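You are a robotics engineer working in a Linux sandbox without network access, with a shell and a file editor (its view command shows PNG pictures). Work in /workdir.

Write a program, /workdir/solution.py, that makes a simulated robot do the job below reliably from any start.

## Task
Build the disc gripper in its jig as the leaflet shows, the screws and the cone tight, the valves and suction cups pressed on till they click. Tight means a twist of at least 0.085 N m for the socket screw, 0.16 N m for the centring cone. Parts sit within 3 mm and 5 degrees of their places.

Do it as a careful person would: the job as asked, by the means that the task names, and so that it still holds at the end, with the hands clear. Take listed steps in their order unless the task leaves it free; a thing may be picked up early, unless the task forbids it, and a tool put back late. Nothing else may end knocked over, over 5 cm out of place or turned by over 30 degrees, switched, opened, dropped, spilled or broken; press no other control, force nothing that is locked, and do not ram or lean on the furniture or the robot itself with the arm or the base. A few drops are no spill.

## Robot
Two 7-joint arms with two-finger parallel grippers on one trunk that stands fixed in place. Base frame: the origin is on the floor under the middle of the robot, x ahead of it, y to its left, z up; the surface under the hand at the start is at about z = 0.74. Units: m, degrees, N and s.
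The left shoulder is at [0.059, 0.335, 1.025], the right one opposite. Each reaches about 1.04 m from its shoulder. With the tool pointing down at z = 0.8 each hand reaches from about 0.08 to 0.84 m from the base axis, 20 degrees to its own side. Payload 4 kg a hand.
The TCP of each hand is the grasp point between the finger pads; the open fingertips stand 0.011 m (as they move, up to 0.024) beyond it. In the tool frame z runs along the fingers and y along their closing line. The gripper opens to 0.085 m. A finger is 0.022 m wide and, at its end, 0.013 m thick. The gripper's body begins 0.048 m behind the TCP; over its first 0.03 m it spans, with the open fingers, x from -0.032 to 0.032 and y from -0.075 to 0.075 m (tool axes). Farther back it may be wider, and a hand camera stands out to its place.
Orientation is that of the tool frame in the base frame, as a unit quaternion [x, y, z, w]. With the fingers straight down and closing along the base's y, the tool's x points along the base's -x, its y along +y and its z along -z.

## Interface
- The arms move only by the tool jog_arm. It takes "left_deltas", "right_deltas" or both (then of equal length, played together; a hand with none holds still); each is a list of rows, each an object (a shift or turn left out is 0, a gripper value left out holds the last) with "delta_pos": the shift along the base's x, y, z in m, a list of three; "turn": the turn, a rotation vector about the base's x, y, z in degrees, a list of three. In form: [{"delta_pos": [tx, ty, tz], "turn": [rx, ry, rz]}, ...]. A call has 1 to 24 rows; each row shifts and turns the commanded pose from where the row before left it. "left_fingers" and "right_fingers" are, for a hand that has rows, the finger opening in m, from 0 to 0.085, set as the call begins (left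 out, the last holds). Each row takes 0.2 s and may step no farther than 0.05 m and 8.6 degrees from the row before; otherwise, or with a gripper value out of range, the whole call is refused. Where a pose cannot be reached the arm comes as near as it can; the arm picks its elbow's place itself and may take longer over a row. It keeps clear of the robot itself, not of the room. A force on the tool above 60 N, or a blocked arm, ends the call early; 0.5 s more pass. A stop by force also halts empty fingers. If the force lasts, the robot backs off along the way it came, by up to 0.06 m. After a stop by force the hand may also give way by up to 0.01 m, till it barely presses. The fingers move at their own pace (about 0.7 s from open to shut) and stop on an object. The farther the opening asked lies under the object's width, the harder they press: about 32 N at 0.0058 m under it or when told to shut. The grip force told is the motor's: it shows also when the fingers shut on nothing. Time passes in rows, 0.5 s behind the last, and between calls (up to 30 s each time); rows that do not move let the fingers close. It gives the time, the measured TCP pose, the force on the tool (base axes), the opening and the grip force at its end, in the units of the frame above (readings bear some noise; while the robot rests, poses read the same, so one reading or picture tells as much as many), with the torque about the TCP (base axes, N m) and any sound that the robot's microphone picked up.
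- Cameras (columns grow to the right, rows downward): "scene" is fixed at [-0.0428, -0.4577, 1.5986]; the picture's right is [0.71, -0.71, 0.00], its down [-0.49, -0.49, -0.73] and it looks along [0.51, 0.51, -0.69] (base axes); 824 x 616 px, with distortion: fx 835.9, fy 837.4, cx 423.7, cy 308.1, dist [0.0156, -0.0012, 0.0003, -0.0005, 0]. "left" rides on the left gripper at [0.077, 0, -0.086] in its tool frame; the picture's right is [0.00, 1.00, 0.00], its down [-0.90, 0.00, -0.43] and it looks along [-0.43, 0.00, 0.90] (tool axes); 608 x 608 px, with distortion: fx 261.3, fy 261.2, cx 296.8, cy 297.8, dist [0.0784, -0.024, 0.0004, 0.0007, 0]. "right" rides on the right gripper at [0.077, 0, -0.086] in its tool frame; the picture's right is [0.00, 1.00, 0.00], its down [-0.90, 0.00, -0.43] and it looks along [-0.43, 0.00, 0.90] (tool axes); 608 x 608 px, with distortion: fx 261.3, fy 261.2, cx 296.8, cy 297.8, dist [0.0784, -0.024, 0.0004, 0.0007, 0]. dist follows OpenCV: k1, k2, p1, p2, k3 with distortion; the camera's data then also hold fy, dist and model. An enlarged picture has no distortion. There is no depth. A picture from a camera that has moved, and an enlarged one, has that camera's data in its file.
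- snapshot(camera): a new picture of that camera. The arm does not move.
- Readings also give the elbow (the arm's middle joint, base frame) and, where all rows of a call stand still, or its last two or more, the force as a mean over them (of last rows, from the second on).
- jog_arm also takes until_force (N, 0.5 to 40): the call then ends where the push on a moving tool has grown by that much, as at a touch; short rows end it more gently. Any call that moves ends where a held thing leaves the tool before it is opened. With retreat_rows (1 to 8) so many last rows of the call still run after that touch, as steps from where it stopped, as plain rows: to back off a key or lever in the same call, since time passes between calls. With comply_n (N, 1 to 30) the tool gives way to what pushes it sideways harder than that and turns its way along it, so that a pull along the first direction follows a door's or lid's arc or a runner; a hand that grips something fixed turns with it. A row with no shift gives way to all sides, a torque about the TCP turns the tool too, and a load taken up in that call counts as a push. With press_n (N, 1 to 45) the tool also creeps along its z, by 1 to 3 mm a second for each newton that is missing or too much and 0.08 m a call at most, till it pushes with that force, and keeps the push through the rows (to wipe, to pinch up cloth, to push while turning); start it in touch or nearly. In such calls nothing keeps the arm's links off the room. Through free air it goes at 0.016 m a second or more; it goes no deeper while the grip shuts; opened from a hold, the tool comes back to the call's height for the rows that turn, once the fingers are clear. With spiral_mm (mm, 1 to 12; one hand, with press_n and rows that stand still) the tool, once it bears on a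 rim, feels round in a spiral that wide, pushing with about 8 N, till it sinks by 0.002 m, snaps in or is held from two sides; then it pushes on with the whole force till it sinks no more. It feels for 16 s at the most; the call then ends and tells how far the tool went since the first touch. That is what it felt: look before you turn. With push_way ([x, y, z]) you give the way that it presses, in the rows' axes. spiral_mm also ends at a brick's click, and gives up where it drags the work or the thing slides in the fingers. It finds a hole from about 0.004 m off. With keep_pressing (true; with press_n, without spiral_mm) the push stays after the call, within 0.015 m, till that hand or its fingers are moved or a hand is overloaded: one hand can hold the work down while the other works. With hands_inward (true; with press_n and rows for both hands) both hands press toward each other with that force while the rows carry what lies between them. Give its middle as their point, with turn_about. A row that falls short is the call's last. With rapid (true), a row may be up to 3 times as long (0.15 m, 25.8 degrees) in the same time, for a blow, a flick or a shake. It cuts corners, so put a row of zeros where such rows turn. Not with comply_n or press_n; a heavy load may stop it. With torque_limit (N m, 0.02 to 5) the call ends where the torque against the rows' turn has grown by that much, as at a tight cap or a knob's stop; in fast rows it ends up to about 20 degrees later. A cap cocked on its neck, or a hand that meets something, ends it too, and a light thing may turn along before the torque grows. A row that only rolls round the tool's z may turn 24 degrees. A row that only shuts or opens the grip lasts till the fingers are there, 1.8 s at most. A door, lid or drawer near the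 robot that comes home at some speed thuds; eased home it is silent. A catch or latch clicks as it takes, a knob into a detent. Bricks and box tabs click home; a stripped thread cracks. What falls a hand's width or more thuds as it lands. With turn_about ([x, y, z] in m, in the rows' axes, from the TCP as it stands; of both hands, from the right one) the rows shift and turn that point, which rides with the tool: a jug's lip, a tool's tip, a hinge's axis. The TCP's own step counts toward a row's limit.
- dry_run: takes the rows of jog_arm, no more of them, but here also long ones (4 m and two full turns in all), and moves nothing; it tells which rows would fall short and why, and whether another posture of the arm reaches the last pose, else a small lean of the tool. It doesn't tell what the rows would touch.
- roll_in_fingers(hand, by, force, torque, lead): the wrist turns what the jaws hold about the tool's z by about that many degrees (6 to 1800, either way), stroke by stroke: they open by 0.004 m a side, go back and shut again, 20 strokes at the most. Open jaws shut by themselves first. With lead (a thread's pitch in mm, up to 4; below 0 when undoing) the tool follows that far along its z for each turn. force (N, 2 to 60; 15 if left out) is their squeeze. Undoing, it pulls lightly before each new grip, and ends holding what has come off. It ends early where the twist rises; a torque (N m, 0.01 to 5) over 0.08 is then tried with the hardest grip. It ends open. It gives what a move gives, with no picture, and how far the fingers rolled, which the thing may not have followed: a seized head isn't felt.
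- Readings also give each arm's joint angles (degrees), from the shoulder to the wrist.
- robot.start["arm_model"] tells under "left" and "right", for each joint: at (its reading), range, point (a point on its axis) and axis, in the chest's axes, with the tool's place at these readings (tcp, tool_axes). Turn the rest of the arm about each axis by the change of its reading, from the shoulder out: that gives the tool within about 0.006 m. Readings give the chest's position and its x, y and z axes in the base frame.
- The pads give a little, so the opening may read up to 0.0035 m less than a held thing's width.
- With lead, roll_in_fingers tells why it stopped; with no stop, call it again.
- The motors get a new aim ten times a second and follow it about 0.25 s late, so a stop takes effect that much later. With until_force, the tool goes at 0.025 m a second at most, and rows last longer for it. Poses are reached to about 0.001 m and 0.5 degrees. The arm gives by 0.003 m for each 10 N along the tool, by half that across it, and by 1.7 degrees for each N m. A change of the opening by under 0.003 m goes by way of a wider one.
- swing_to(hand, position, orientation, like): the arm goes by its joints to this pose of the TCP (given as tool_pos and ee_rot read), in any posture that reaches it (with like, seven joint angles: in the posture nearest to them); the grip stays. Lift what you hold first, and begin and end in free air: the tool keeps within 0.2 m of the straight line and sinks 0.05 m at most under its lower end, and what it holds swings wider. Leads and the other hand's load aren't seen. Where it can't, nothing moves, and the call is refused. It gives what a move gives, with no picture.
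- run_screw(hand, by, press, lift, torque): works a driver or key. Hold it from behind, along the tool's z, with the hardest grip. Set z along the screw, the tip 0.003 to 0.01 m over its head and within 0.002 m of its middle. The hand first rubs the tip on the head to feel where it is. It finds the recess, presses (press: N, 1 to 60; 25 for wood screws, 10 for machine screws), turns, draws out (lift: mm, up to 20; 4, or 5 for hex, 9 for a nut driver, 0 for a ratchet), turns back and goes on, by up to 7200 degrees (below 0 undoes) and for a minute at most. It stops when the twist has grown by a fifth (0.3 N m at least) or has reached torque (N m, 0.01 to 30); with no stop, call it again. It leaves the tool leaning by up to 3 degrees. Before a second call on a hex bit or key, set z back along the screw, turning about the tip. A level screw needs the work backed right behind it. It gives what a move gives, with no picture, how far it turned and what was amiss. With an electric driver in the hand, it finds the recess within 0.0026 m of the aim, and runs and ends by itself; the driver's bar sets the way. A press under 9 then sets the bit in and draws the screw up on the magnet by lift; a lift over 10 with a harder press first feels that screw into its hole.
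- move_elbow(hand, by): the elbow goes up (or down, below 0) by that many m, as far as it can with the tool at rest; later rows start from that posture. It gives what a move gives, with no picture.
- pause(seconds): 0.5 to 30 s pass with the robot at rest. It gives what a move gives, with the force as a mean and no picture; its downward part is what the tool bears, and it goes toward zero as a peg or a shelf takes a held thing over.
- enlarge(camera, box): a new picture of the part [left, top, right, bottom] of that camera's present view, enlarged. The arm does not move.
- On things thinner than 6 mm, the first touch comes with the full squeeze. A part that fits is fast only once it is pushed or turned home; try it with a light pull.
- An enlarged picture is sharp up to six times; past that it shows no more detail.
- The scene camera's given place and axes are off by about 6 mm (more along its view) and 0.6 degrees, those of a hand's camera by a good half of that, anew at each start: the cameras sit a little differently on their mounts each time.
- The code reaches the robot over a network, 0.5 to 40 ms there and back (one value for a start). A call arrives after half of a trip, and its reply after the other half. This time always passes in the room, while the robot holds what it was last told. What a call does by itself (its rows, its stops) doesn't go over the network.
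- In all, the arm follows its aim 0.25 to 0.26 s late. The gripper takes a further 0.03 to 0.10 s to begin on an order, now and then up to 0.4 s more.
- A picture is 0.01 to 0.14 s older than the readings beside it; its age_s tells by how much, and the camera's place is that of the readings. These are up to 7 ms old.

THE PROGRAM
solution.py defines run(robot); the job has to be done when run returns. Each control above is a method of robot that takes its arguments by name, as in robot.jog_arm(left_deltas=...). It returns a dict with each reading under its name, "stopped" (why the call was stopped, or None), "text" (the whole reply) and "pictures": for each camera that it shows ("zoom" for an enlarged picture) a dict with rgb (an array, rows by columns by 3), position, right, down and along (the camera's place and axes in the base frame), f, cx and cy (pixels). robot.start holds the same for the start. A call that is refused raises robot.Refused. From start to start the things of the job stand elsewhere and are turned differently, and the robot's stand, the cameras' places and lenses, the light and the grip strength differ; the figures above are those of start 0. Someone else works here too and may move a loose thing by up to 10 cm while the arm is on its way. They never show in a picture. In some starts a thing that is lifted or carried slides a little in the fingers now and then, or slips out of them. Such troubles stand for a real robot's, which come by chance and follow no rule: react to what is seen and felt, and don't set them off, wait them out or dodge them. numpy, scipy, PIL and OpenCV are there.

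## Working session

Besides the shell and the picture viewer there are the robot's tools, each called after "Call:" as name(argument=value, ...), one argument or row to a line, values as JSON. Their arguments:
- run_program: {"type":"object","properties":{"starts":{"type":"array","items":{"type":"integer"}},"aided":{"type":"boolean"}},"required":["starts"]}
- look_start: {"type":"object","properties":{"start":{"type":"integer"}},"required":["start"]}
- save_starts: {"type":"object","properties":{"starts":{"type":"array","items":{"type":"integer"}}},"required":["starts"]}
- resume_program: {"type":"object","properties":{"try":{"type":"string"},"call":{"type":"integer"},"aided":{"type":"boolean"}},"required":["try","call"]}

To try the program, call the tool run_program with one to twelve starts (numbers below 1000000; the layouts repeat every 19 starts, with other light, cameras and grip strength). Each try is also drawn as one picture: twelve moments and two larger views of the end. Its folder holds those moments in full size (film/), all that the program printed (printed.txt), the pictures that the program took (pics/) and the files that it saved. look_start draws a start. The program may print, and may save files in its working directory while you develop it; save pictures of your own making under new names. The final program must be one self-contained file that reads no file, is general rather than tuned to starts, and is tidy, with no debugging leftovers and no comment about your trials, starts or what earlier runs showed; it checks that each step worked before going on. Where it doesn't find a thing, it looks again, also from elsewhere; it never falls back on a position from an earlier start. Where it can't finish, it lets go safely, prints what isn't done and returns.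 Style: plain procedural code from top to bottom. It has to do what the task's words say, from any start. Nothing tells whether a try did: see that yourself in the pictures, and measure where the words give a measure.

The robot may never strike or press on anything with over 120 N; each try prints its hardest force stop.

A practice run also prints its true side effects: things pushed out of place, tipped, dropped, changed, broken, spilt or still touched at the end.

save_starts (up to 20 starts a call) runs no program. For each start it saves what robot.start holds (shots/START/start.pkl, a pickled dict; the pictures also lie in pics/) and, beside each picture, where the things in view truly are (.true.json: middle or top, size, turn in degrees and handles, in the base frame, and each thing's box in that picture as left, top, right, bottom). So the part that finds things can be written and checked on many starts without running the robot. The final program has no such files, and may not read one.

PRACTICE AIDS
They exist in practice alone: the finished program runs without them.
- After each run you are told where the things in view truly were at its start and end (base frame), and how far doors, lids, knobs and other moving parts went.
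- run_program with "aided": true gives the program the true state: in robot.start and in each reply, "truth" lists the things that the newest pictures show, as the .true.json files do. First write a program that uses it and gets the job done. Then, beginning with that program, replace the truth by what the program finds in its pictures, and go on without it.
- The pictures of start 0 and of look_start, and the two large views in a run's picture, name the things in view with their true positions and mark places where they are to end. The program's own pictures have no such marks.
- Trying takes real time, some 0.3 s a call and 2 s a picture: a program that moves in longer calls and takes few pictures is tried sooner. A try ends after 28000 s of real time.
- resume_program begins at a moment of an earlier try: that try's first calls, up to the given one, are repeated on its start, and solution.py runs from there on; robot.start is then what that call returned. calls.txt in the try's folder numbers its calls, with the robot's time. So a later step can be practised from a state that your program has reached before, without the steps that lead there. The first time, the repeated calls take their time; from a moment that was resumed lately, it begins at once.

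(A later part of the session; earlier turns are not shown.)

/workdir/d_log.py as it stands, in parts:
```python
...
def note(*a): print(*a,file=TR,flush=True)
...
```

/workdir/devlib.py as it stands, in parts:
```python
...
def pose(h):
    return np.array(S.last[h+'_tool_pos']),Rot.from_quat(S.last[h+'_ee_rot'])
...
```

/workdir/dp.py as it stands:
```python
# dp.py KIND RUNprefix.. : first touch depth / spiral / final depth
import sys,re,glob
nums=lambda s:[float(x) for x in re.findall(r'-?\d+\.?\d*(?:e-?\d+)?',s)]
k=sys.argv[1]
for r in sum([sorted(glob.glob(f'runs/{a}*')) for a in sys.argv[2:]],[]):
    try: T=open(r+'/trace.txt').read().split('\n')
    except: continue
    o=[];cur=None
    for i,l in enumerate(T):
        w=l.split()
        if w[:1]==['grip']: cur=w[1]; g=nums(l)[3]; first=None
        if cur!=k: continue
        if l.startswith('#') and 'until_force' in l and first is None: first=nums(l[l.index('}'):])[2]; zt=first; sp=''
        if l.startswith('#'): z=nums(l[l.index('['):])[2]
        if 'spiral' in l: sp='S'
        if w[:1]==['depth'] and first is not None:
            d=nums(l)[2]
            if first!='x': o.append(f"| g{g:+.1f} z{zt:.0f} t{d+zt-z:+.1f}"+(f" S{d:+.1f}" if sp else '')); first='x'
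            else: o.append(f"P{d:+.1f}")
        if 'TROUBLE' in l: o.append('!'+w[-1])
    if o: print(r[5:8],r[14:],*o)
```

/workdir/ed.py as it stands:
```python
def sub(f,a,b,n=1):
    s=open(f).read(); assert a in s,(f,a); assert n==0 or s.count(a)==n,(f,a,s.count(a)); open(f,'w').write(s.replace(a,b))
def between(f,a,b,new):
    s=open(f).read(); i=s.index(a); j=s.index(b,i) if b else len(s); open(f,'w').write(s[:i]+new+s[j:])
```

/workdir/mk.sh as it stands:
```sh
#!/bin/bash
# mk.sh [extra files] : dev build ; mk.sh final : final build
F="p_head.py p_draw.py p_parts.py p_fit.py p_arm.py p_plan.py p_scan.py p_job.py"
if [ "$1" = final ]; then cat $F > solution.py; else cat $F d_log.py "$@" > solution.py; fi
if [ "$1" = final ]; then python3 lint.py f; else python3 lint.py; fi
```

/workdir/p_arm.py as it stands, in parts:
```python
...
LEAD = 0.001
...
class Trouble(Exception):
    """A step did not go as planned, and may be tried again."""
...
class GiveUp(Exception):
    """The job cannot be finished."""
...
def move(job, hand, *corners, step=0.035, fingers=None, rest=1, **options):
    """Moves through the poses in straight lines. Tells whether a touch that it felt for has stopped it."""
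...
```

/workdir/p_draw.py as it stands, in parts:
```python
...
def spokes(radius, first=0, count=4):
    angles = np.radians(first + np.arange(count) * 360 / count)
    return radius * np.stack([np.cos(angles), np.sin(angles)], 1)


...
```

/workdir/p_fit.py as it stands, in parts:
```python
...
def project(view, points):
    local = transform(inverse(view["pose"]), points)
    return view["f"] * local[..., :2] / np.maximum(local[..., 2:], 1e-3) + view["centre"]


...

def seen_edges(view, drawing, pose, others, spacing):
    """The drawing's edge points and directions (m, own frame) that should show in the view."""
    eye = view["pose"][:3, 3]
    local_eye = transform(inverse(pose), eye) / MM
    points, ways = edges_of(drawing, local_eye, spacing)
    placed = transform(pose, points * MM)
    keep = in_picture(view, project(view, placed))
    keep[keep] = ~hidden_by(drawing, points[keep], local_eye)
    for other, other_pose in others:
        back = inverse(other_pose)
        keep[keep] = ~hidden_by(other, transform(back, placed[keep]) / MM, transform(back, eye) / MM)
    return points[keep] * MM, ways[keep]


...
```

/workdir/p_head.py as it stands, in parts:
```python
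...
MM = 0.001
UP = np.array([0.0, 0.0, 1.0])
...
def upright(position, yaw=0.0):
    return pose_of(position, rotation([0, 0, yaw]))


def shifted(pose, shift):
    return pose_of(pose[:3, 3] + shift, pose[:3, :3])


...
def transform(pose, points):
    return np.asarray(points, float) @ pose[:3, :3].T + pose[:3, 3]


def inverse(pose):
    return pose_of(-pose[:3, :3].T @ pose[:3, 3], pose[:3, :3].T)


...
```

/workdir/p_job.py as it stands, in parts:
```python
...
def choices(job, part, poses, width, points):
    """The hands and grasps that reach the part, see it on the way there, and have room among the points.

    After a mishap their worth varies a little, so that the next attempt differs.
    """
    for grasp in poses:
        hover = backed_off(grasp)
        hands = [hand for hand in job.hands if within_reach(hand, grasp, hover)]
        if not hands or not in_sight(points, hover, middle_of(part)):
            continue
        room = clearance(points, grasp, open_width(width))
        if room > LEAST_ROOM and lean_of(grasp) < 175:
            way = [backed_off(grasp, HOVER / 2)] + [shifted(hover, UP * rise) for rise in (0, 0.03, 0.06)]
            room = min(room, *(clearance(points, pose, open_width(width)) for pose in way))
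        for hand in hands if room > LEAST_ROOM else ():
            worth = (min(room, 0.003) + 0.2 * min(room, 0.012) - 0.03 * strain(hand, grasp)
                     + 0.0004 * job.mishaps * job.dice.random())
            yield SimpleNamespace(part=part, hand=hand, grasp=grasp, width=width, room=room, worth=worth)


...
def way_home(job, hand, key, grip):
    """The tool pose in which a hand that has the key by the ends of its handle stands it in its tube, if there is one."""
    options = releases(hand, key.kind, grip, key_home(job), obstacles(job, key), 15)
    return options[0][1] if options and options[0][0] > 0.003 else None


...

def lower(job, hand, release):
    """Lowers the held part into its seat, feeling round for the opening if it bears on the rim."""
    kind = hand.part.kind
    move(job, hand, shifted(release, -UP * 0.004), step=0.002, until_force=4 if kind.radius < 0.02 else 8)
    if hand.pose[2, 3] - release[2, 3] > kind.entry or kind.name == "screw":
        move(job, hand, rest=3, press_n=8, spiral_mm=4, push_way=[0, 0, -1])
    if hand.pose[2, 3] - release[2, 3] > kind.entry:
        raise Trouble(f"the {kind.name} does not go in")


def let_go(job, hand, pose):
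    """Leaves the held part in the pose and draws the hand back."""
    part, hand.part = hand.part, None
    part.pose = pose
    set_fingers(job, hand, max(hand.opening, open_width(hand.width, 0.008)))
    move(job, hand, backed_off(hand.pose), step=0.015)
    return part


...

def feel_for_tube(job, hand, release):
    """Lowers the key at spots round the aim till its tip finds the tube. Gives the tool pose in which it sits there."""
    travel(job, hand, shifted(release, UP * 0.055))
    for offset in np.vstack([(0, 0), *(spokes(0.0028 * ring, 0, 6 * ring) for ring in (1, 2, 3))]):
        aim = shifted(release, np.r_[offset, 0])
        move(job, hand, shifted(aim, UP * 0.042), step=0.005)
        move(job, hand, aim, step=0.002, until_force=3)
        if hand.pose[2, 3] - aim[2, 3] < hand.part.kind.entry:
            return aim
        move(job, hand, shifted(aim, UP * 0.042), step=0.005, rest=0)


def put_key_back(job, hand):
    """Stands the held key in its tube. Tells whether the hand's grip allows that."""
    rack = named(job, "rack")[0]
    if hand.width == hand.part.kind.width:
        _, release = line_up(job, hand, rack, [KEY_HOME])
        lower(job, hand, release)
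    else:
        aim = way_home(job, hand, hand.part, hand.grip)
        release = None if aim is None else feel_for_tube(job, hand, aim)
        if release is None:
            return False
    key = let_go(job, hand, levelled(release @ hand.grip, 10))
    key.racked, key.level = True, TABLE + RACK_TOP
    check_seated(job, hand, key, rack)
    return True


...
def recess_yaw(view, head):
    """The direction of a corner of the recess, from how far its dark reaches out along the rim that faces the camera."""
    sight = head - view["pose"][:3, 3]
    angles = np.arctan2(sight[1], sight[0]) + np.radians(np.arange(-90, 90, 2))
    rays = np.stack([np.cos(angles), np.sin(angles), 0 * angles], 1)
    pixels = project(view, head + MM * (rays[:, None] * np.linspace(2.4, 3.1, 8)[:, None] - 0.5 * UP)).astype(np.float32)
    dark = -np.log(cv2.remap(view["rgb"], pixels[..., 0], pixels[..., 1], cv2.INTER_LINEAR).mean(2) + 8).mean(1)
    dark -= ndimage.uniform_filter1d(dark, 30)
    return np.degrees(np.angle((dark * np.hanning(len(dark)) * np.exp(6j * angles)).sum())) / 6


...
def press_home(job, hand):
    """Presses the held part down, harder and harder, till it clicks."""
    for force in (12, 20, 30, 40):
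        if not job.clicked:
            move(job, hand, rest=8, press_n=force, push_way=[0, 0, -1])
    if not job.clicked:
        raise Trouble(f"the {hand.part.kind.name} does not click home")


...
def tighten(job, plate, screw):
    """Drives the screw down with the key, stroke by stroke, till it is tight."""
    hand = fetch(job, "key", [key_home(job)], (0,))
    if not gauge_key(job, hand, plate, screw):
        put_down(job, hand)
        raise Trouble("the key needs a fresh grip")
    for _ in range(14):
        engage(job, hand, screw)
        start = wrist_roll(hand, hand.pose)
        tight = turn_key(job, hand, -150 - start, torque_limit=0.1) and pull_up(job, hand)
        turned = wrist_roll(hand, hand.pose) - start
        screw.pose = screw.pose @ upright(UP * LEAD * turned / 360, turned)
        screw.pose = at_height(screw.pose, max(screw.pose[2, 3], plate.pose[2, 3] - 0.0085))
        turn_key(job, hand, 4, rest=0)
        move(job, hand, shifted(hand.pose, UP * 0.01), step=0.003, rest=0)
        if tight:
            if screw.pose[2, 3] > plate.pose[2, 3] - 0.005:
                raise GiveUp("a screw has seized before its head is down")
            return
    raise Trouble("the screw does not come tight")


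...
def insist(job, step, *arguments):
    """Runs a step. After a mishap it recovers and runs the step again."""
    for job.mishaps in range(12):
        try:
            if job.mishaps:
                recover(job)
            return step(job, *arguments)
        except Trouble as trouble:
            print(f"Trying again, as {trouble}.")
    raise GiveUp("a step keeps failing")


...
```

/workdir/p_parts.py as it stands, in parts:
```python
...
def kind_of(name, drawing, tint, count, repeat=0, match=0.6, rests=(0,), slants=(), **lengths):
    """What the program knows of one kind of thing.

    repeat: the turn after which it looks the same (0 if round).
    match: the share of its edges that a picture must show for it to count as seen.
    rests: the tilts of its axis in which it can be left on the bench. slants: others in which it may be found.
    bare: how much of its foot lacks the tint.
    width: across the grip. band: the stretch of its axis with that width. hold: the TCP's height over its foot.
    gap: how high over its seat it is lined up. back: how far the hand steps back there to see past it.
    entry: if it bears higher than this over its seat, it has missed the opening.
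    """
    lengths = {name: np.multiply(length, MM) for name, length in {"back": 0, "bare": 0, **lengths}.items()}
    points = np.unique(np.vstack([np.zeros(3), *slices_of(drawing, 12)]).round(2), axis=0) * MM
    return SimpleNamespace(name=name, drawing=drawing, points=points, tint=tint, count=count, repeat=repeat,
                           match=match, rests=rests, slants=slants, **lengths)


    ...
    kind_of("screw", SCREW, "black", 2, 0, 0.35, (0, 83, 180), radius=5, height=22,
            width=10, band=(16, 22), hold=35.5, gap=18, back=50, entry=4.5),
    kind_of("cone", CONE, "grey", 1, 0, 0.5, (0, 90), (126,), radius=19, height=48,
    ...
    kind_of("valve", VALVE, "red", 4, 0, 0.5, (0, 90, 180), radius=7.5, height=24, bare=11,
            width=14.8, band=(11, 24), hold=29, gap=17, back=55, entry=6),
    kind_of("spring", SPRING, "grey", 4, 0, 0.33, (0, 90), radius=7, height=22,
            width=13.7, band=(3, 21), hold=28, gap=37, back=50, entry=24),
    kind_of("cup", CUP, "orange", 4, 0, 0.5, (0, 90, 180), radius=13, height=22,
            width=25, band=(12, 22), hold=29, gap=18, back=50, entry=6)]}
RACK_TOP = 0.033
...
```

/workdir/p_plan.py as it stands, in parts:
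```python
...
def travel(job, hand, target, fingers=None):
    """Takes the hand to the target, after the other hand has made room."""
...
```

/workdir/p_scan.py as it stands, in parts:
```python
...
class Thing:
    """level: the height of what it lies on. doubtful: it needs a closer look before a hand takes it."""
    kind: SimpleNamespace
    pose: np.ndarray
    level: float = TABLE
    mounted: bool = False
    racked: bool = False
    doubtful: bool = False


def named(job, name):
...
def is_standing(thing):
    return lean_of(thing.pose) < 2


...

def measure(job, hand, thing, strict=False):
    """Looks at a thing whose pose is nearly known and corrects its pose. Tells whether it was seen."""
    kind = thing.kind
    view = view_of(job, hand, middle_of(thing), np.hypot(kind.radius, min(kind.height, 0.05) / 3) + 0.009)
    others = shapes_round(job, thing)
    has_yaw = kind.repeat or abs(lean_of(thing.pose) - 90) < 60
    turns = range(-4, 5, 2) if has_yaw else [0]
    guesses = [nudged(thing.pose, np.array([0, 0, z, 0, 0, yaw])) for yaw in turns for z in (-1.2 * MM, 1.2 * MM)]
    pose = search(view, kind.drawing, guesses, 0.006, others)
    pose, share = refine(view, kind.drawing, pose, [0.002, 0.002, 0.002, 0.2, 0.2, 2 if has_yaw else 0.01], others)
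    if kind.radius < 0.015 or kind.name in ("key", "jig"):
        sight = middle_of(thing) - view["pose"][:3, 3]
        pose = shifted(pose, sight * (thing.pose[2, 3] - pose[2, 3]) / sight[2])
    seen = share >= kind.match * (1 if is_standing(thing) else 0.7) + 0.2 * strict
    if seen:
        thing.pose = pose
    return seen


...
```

```bash
cd /workdir && cat > ed9.py <<'E'
from ed import *
between('p_job.py','def lower(job, hand, release):','def let_go(','''def peck(job, hand, release, spacing):
    """Lowers the held part at spots round the aim till it finds the opening. Gives the tool pose in which it sits there."""
    kind = hand.part.kind
    for offset in np.vstack([(0, 0), *(spokes(spacing * ring, 0, 6 * ring) for ring in (1, 2, 3))]):
        aim = shifted(release, np.r_[offset, 0])
        move(job, hand, shifted(aim, UP * min(kind.gap, 0.042)), step=0.005)
        move(job, hand, aim, step=0.002, until_force=3)
        if hand.pose[2, 3] - aim[2, 3] < kind.entry:
            return aim
        move(job, hand, shifted(aim, UP * min(kind.gap, 0.042)), step=0.005, rest=0)


def lower(job, hand, release):
    """Lowers the held part into its seat, feeling round for the opening if it bears on the rim.

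    A spring is not dragged over the rim, as it would swivel in the fingers.
    """
    kind = hand.part.kind
    if kind.name == "spring":
        peck(job, hand, release, 0.0018)
    else:
        move(job, hand, shifted(release, -UP * 0.004), step=0.002, until_force=4 if kind.radius < 0.02 else 8)
        if hand.pose[2, 3] - release[2, 3] > kind.home:
            move(job, hand, rest=3, press_n=8, spiral_mm=4, push_way=[0, 0, -1])
    if hand.pose[2, 3] - release[2, 3] > kind.entry:
        raise Trouble(f"the {kind.name} does not go in")


''')
between('p_job.py','def feel_for_tube(','def put_key_back(','')
sub('p_job.py','''        aim = way_home(job, hand, hand.part, hand.grip)
        release = None if aim is None else feel_for_tube(job, hand, aim)
        if release is None:
''','''        release = way_home(job, hand, hand.part, hand.grip)
        if release is not None:
            travel(job, hand, shifted(release, UP * hand.part.kind.gap))
            release = peck(job, hand, release, 0.0028)
        if release is None:
''')
sub('p_job.py','''    for force in (12, 20, 30, 40):
        if not job.clicked:
''','''    lowest = hand.pose[2, 3] - 0.018
    for force in (12, 20, 30, 40):
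        if not job.clicked and hand.pose[2, 3] > lowest:
''')
sub('p_job.py','''        screw.pose = screw.pose @ upright(UP * LEAD * turned / 360, turned)
''','''        screw.turns -= turned / 360
        screw.pose = screw.pose @ upright(UP * LEAD * turned / 360, turned)
''')
sub('p_job.py','''            if screw.pose[2, 3] > plate.pose[2, 3] - 0.005:
                raise GiveUp("a screw has seized before its head is down")
''','''            if screw.turns < 3:
                raise Trouble("a screw sticks before its head is down")
''')
sub('p_job.py','for job.mishaps in range(12):','for job.mishaps in range(20):')
sub('p_job.py','0.0004 * job.mishaps * job.dice.random()','0.0004 * min(job.mishaps, 10) * job.dice.random()')
sub('p_scan.py','''    """level: the height of what it lies on. doubtful: it needs a closer look before a hand takes it."""''','''    """A part or fixture that has been found.

    level: the height of what it lies on. doubtful: it needs a closer look before a hand takes it.
    turns: how far it has been screwed in.
    """''')
sub('p_scan.py','''    doubtful: bool = False
''','''    doubtful: bool = False
    turns: float = 0
''')
sub('p_scan.py','''def measure(job, hand, thing, strict=False):''','''def shows_coils(view, pose):
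    """Whether light and dark stripes follow each other up a spring's near side, as they do not on a bare post."""
    eye = transform(inverse(pose), view["pose"][:3, 3])
    lines = spokes(6.6, np.degrees(np.arctan2(eye[1], eye[0])) - 40, 36)[:9]
    points = np.array([[(x, y, z) for z in np.arange(3, 17, 0.2)] for x, y in lines]) * MM
    light = log_brightness(view, transform(pose, points))
    return np.median(np.abs(ndimage.gaussian_filter1d(light, 1.5) - ndimage.gaussian_filter1d(light, 7))) > 0.035


def measure(job, hand, thing, strict=False):''')
sub('p_scan.py','''    seen = share >= kind.match * (1 if is_standing(thing) else 0.7) + 0.2 * strict
''','''    seen = share >= kind.match * (1 if is_standing(thing) else 0.7) + 0.2 * strict
    if kind.name == "spring" and is_standing(thing):
        seen = seen and shows_coils(view, pose)
''')
sub('p_fit.py','''def seen_edges(''','''def log_brightness(view, points):
    pixels = project(view, points).astype(np.float32)
    return np.log(cv2.remap(view["rgb"], pixels[..., 0], pixels[..., 1], cv2.INTER_LINEAR).mean(2) + 8)


def seen_edges(''')
sub('p_job.py','''    pixels = project(view, head + MM * (rays[:, None] * np.linspace(2.4, 3.1, 8)[:, None] - 0.5 * UP)).astype(np.float32)
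    dark = -np.log(cv2.remap(view["rgb"], pixels[..., 0], pixels[..., 1], cv2.INTER_LINEAR).mean(2) + 8).mean(1)
''','''    dark = -log_brightness(view, head + MM * (rays[:, None] * np.linspace(2.4, 3.1, 8)[:, None] - 0.5 * UP)).mean(1)
''')
sub('p_parts.py','''    entry: if it bears higher than this over its seat, it has missed the opening.
    """
    lengths = {name: np.multiply(length, MM) for name, length in {"back": 0, "bare": 0, **lengths}.items()}
''','''    entry: if it bears higher than this over its seat, it has missed the opening.
    home: if it bears lower than this, it has surely found the opening.
    """
    lengths = {"back": 0, "bare": 0, "home": lengths.get("entry", 0), **lengths}
    lengths = {name: np.multiply(length, MM) for name, length in lengths.items()}
''')
sub('p_parts.py','gap=18, back=50, entry=4.5)','gap=18, back=50, entry=4.5, home=-10)')
sub('p_parts.py','gap=17, back=55, entry=6)','gap=17, back=55, entry=6, home=3)')
sub('p_parts.py','gap=18, back=50, entry=6)','gap=18, back=50, entry=6, home=2.5)')
sub('p_parts.py','back=50, entry=24)','back=50, entry=12)')
E
cat ed.py; python3 ed9.py && ./mk.sh && grep -n "def peck" -B3 p_job.py | head; grep -n "def put_key_back" -B6 -A22 p_job.py
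```

```text
def sub(f,a,b,n=1):
    s=open(f).read(); assert a in s,(f,a); assert n==0 or s.count(a)==n,(f,a,s.count(a)); open(f,'w').write(s.replace(a,b))
def between(f,a,b,new):
    s=open(f).read(); i=s.index(a); j=s.index(b,i) if b else len(s); open(f,'w').write(s[:i]+new+s[j:])
build ok
256-    return seat, release
257-
258-
259:def peck(job, hand, release, spacing):
308-        part.pose = place
309-    if part.mounted:
310-        raise GiveUp(f"the {part.kind.name} is fast but not in its place")
311-    raise lost(job, part, "does not stand where it was put")
312-
313-
314:def put_key_back(job, hand):
315-    """Stands the held key in its tube. Tells whether the hand's grip allows that."""
316-    rack = named(job, "rack")[0]
317-    if hand.width == hand.part.kind.width:
318-        _, release = line_up(job, hand, rack, [KEY_HOME])
319-        lower(job, hand, release)
320-    else:
321-        release = way_home(job, hand, hand.part, hand.grip)
322-        if release is not None:
323-            travel(job, hand, shifted(release, UP * hand.part.kind.gap))
324-            release = peck(job, hand, release, 0.0028)
325-        if release is None:
326-            return False
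327-    key = let_go(job, hand, levelled(release @ hand.grip, 10))
328-    key.racked, key.level = True, TABLE + RACK_TOP
329-    check_seated(job, hand, key, rack)
330-    return True
331-
332-
333-def release_on_bench(job, hand):
334-    """A tool pose that leaves the held part on a free spot: upright, or else so that the next grip can right it."""
335-    kind, fallback = hand.part.kind, None
336-    spots, points, free = free_spots(job, hand.part), obstacles(job), room_on_bench(job, hand.part) > 0.02
```

```bash
cd /workdir && python3 - <<'E'
from ed import *
sub('p_parts.py','hold=28, gap=37,','hold=28, gap=41,')
E
cat > x_peck.py <<'E'
CNT={}
@wrapped
def _lower(inner,job,hand,rel):
    n=hand.part.kind.name; CNT[n]=CNT.get(n,0)+1
    if n in('spring','cup','valve') and CNT[n] in(1,3):
        off=np.r_[spokes(0.0025,np.random.default_rng(NC[0]).random()*360)[0],0]; note('  offset',off*1e3); rel=shifted(rel,off); move(job,hand,shifted(hand.pose,off))
    return inner(job,hand,rel)
E
./mk.sh x_peck.py && python3 -c "import solution" && echo ok
```

```text
build ok
ok
```

Call:
run_program(
  starts=[75,76,77,78,79,80],
)

```text
start 75: the program ran to its end; ended at 1627 s after 604 calls; force stops 0; side effects: none; picture: runs/036_start75/film.png
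truly, at the start (base frame, m): wrist block middle [0.428, -0.073, 0.765], turned -49.0 degrees; cross plate middle [0.524, 0.525, 0.759], turned -129.0 degrees; coil spring middle [0.405, -0.276, 0.751], turned -41.0 degrees; coil spring middle [0.417, 0.118, 0.751], turned -149.0 degrees; coil spring middle [0.558, -0.295, 0.751], turned 4.0 degrees; coil spring middle [0.532, -0.115, 0.751], turned -105.0 degrees; socket screw middle [0.638, -0.12, 0.775], turned -90.0 degrees; socket screw middle [0.638, -0.16, 0.775], turned -90.0 degrees; centring cone middle [0.488, 0.278, 0.764], turned 88.0 degrees; red air valve middle [0.58, 0.351, 0.752], turned -2.0 degrees; red air valve middle [0.432, 0.237, 0.752], turned 157.0 degrees; red air valve middle [0.592, 0.28, 0.752], turned -132.0 degrees; red air valve middle [0.657, 0.161, 0.752], turned -28.0 degrees; suction cup middle [0.608, -0.04, 0.751], turned 139.0 degrees; suction cup middle [0.433, -0.235, 0.751], turned 83.0 degrees; suction cup middle [0.513, -0.189, 0.751], turned 6.0 degrees
truly, at the end (base frame, m): wrist block middle [0.518, 0.07, 0.79], turned -90.0 degrees; cross plate middle [0.518, 0.07, 0.822], turned -179.0 degrees; coil spring middle [0.57, 0.019, 0.821], turned -13.0 degrees; coil spring middle [0.569, 0.123, 0.821], turned -123.0 degrees; coil spring middle [0.466, 0.018, 0.821], turned 37.0 degrees; coil spring middle [0.465, 0.122, 0.821], turned -106.0 degrees; socket screw middle [0.518, 0.089, 0.805], turned -124.0 degrees; socket screw middle [0.518, 0.051, 0.805], turned -123.0 degrees; centring cone middle [0.518, 0.07, 0.835], turned 89.0 degrees; red air valve middle [0.549, 0.103, 0.823], turned 1.0 degrees; red air valve middle [0.55, 0.039, 0.823], turned 123.0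 degrees; red air valve middle [0.486, 0.102, 0.823], turned 107.0 degrees; red air valve middle [0.486, 0.038, 0.823], turned -27.0 degrees; suction cup middle [0.466, 0.018, 0.844], turned 92.0 degrees; suction cup middle [0.57, 0.123, 0.844], turned 86.0 degrees; suction cup middle [0.465, 0.122, 0.844], turned 7.0 degrees
Trying again, as the plate is not seen.
Trying again, as the valve is not where it was.

start 76: the program ran to its end; ended at 1960 s after 788 calls; force stops 0; side effects: none; picture: runs/036_start76/film.png
truly, at the start (base frame, m): wrist block middle [0.47, 0.121, 0.765], turned -127.0 degrees; cross plate middle [0.603, 0.336, 0.759], turned -65.0 degrees; coil spring middle [0.561, -0.187, 0.751], turned -10.0 degrees; coil spring middle [0.35, -0.256, 0.751], turned -157.0 degrees; coil spring middle [0.601, -0.078, 0.751], turned 79.0 degrees; coil spring middle [0.649, -0.153, 0.751], turned -12.0 degrees; socket screw middle [0.588, -0.17, 0.775], turned -90.0 degrees; socket screw middle [0.588, -0.21, 0.775], turned -90.0 degrees; centring cone middle [0.42, 0.384, 0.764], turned 123.0 degrees; red air valve middle [0.547, 0.186, 0.752], turned 161.0 degrees; red air valve middle [0.389, 0.22, 0.752], turned 163.0 degrees; red air valve middle [0.372, 0.478, 0.752], turned -36.0 degrees; red air valve middle [0.58, -0.004, 0.752], turned -48.0 degrees; suction cup middle [0.593, 0.197, 0.751], turned -33.0 degrees; suction cup middle [0.651, -0.09, 0.751], turned 74.0 degrees; suction cup middle [0.62, 0.037, 0.751], turned 99.0 degrees
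truly, at the end (base frame, m): wrist block middle [0.468, 0.02, 0.79], turned -90.0 degrees; cross plate middle [0.468, 0.02, 0.822], turned -90.0 degrees; coil spring middle [0.415, -0.032, 0.821], turned 40.0 degrees; coil spring middle [0.52, -0.032, 0.821], turned -157.0 degrees; coil spring middle [0.519, 0.072, 0.821], turned 78.0 degrees; coil spring middle [0.416, 0.072, 0.821], turned 159.0 degrees; socket screw middle [0.468, 0.039, 0.805], turned -122.0 degrees; socket screw middle [0.468, 0.001, 0.805], turned -97.0 degrees; centring cone middle [0.468, 0.02, 0.835], turned 122.0 degrees; red air valve middle [0.436, 0.052, 0.823], turned 129.0 degrees; red air valve middle [0.499, 0.052, 0.823], turned 175.0 degrees; red air valve middle [0.436, -0.012, 0.823], turned -66.0 degrees; red air valve middle [0.499, -0.012, 0.823], turned -73.0 degrees; suction cup middle [0.415, -0.032, 0.844], turned -34.0 degrees; suction cup middle [0.52, -0.032, 0.844], turned -136.0 degrees; suction cup middle [0.52, 0.073, 0.844], turned 116.0 degrees
Trying again, as the valve does not click home.
Trying again, as the spring lies where no hand can get at it.
Trying again, as the spring is not where it was.
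Trying again, as the spring is not where it was.
Trying again, as the spring lies where no hand can get at it.

start 77: the program ran to its end; ended at 1903 s after 746 calls; force stops 0; side effects: none; picture: runs/036_start77/film.png
truly, at the start (base frame, m): wrist block middle [0.541, 0.095, 0.765], turned -26.0 degrees; cross plate middle [0.559, 0.342, 0.759], turned -81.0 degrees; coil spring middle [0.652, -0.447, 0.751], turned -53.0 degrees; coil spring middle [0.523, -0.369, 0.751], turned -37.0 degrees; coil spring middle [0.611, -0.133, 0.751], turned -3.0 degrees; coil spring middle [0.523, -0.15, 0.751], turned 147.0 degrees; socket screw middle [0.688, -0.22, 0.775], turned -90.0 degrees; socket screw middle [0.688, -0.26, 0.775], turned -90.0 degrees; centring cone middle [0.715, 0.002, 0.764], turned 151.0 degrees; red air valve middle [0.463, 0.057, 0.752], turned 48.0 degrees; red air valve middle [0.45, 0.11, 0.752], turned -50.0 degrees; red air valve middle [0.611, 0.043, 0.752], turned -166.0 degrees; red air valve middle [0.686, 0.07, 0.752], turned 94.0 degrees; suction cup middle [0.591, -0.192, 0.751], turned -81.0 degrees; suction cup middle [0.471, -0.153, 0.751], turned 91.0 degrees; suction cup middle [0.656, -0.079, 0.751], turned 69.0 degrees
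truly, at the end (base frame, m): wrist block middle [0.568, -0.03, 0.79], turned -90.0 degrees; cross plate middle [0.568, -0.03, 0.822], turned 179.0 degrees; coil spring middle [0.619, -0.083, 0.821], turned 96.0 degrees; coil spring middle [0.517, 0.022, 0.821], turned -34.0 degrees; coil spring middle [0.516, -0.082, 0.821], turned -113.0 degrees; coil spring middle [0.621, 0.021, 0.821], turned 114.0 degrees; socket screw middle [0.568, -0.011, 0.805], turned 50.0 degrees; socket screw middle [0.568, -0.049, 0.805], turned -125.0 degrees; centring cone middle [0.568, -0.03, 0.835], turned 46.0 degrees; red air valve middle [0.6, 0.001, 0.823], turned 62.0 degrees; red air valve middle [0.536, -0.062, 0.823], turned -51.0 degrees; red air valve middle [0.6, -0.062, 0.823], turned 30.0 degrees; red air valve middle [0.537, 0.002, 0.823], turned 79.0 degrees; suction cup middle [0.515, -0.082, 0.844], turned -82.0 degrees; suction cup middle [0.516, 0.023, 0.844], turned 137.0 degrees; suction cup middle [0.621, 0.022, 0.844], turned 114.0 degrees

start 78: the program ran to its end; ended at 1667 s after 609 calls; force stops 0; side effects: none; picture: runs/036_start78/film.png
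truly, at the start (base frame, m): wrist block middle [0.379, 0.034, 0.765], turned 84.0 degrees; cross plate middle [0.471, 0.168, 0.759], turned 1.0 degrees; coil spring middle [0.342, -0.072, 0.751], turned -77.0 degrees; coil spring middle [0.626, -0.078, 0.751], turned -41.0 degrees; coil spring middle [0.588, -0.197, 0.751], turned 79.0 degrees; coil spring middle [0.44, -0.533, 0.751], turned -53.0 degrees; socket screw middle [0.588, -0.32, 0.775], turned -90.0 degrees; socket screw middle [0.588, -0.36, 0.775], turned -90.0 degrees; centring cone middle [0.352, -0.211, 0.764], turned -59.0 degrees; red air valve middle [0.532, -0.032, 0.752], turned 64.0 degrees; red air valve middle [0.368, 0.279, 0.752], turned -144.0 degrees; red air valve middle [0.516, -0.09, 0.752], turned -133.0 degrees; red air valve middle [0.445, -0.005, 0.752], turned 37.0 degrees; suction cup middle [0.444, -0.244, 0.751], turned 89.0 degrees; suction cup middle [0.391, -0.401, 0.751], turned -94.0 degrees; suction cup middle [0.607, -0.142, 0.751], turned 140.0 degrees
truly, at the end (base frame, m): wrist block middle [0.468, -0.13, 0.79], turned 90.0 degrees; cross plate middle [0.468, -0.13, 0.822], turned 0.0 degrees; coil spring middle [0.52, -0.078, 0.821], turned -54.0 degrees; coil spring middle [0.417, -0.183, 0.821], turned -121.0 degrees; coil spring middle [0.521, -0.181, 0.821], turned 57.0 degrees; coil spring middle [0.416, -0.079, 0.821], turned -54.0 degrees; socket screw middle [0.468, -0.111, 0.805], turned 49.0 degrees; socket screw middle [0.468, -0.149, 0.805], turned -94.0 degrees; centring cone middle [0.468, -0.13, 0.835], turned -118.0 degrees; red air valve middle [0.436, -0.099, 0.823], turned 143.0 degrees; red air valve middle [0.5, -0.162, 0.823],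 turned -145.0 degrees; red air valve middle [0.5, -0.098, 0.823], turned -88.0 degrees; red air valve middle [0.437, -0.162, 0.823], turned 37.0 degrees; suction cup middle [0.521, -0.182, 0.844], turned 75.0 degrees; suction cup middle [0.52, -0.077, 0.844], turned -90.0 degrees; suction cup middle [0.417, -0.183, 0.844], turned 140.0 degrees
Trying again, as the valve does not click home.

start 79: the program ran to its end; ended at 1786 s after 663 calls; force stops 0; side effects: none; picture: runs/036_start79/film.png
truly, at the start (base frame, m): wrist block middle [0.636, -0.101, 0.765], turned 17.0 degrees; cross plate middle [0.611, 0.221, 0.759], turned 91.0 degrees; coil spring middle [0.727, -0.108, 0.751], turned -129.0 degrees; coil spring middle [0.634, -0.19, 0.751], turned -137.0 degrees; coil spring middle [0.62, -0.282, 0.751], turned 90.0 degrees; coil spring middle [0.518, -0.47, 0.751], turned 159.0 degrees; socket screw middle [0.688, -0.27, 0.775], turned -90.0 degrees; socket screw middle [0.688, -0.31, 0.775], turned -90.0 degrees; centring cone middle [0.545, -0.16, 0.764], turned 80.0 degrees; red air valve middle [0.505, 0.233, 0.752], turned -22.0 degrees; red air valve middle [0.613, 0.121, 0.752], turned 45.0 degrees; red air valve middle [0.461, 0.174, 0.752], turned 143.0 degrees; red air valve middle [0.469, 0.013, 0.752], turned 133.0 degrees; suction cup middle [0.509, -0.404, 0.751], turned -101.0 degrees; suction cup middle [0.496, -0.237, 0.751], turned 41.0 degrees; suction cup middle [0.6, 0.024, 0.751], turned 81.0 degrees
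truly, at the end (base frame, m): wrist block middle [0.568, -0.08, 0.79], turned 90.0 degrees; cross plate middle [0.568, -0.08, 0.822], turned 90.0 degrees; coil spring middle [0.621, -0.131, 0.821], turned -124.0 degrees; coil spring middle [0.517, -0.132, 0.821], turned 169.0 degrees; coil spring middle [0.62, -0.028, 0.821], turned 129.0 degrees; coil spring middle [0.516, -0.028, 0.821], turned 169.0 degrees; socket screw middle [0.568, -0.099, 0.805], turned 95.0 degrees; socket screw middle [0.568, -0.061, 0.805], turned 125.0 degrees; centring cone middle [0.568, -0.08, 0.835], turned -40.0 degrees; red air valve middle [0.536, -0.048, 0.823], turned -36.0 degrees; red air valve middle [0.536, -0.112, 0.823], turned 42.0 degrees; red air valve middle [0.6, -0.048, 0.823], turned 129.0 degrees; red air valve middle [0.6, -0.111, 0.823], turned 146.0 degrees; suction cup middle [0.516, -0.132, 0.844], turned 148.0 degrees; suction cup middle [0.515, -0.028, 0.844], turned 41.0 degrees; suction cup middle [0.62, -0.027, 0.844], turned 54.0 degrees
Trying again, as the key has shifted in the fingers.
Trying again, as the key has shifted in the fingers.
Trying again, as the cup does not click home.

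start 80: the program ran to its end; ended at 1651 s after 623 calls; force stops 0; side effects: none; picture: runs/036_start80/film.png
truly, at the start (base frame, m): wrist block middle [0.411, 0.078, 0.765], turned -28.0 degrees; cross plate middle [0.623, 0.282, 0.759], turned -56.0 degrees; coil spring middle [0.681, -0.062, 0.751], turned -60.0 degrees; coil spring middle [0.476, -0.1, 0.751], turned 105.0 degrees; coil spring middle [0.442, -0.216, 0.751], turned 129.0 degrees; coil spring middle [0.435, -0.14, 0.751], turned -48.0 degrees; socket screw middle [0.638, -0.12, 0.775], turned -90.0 degrees; socket screw middle [0.638, -0.16, 0.775], turned -90.0 degrees; centring cone middle [0.693, 0.039, 0.764], turned 132.0 degrees; red air valve middle [0.474, 0.321, 0.752], turned -25.0 degrees; red air valve middle [0.6, 0.415, 0.752], turned 132.0 degrees; red air valve middle [0.416, 0.254, 0.752], turned 92.0 degrees; red air valve middle [0.582, 0.152, 0.752], turned 89.0 degrees; suction cup middle [0.701, -0.208, 0.751], turned 1.0 degrees; suction cup middle [0.527, -0.234, 0.751], turned 34.0 degrees; suction cup middle [0.386, -0.185, 0.751], turned -137.0 degrees
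truly, at the end (base frame, m): wrist block middle [0.518, 0.07, 0.79], turned -90.0 degrees; cross plate middle [0.518, 0.07, 0.822], turned -89.0 degrees; coil spring middle [0.571, 0.019, 0.821], turned -118.0 degrees; coil spring middle [0.57, 0.122, 0.821], turned 104.0 degrees; coil spring middle [0.466, 0.121, 0.821], turned 121.0 degrees; coil spring middle [0.467, 0.018, 0.821], turned -55.0 degrees; socket screw middle [0.518, 0.051, 0.805], turned -107.0 degrees; socket screw middle [0.518, 0.089, 0.805], turned 85.0 degrees; centring cone middle [0.518, 0.07, 0.835], turned 131.0 degrees; red air valve middle [0.486, 0.102, 0.823], turned -54.0 degrees; red air valve middle [0.487, 0.038, 0.823], turned 114.0 degrees; red air valve middle [0.55, 0.102, 0.823], turned 89.0 degrees; red air valve middle [0.55, 0.039, 0.823], turned 12.0 degrees; suction cup middle [0.466, 0.017, 0.844], turned 61.0 degrees; suction cup middle [0.465, 0.122, 0.844], turned 32.0 degrees; suction cup middle [0.57, 0.123, 0.844], turned -118.0 degrees
Trying again, as the screw does not go in.
Trying again, as the cup is not where it was.
```

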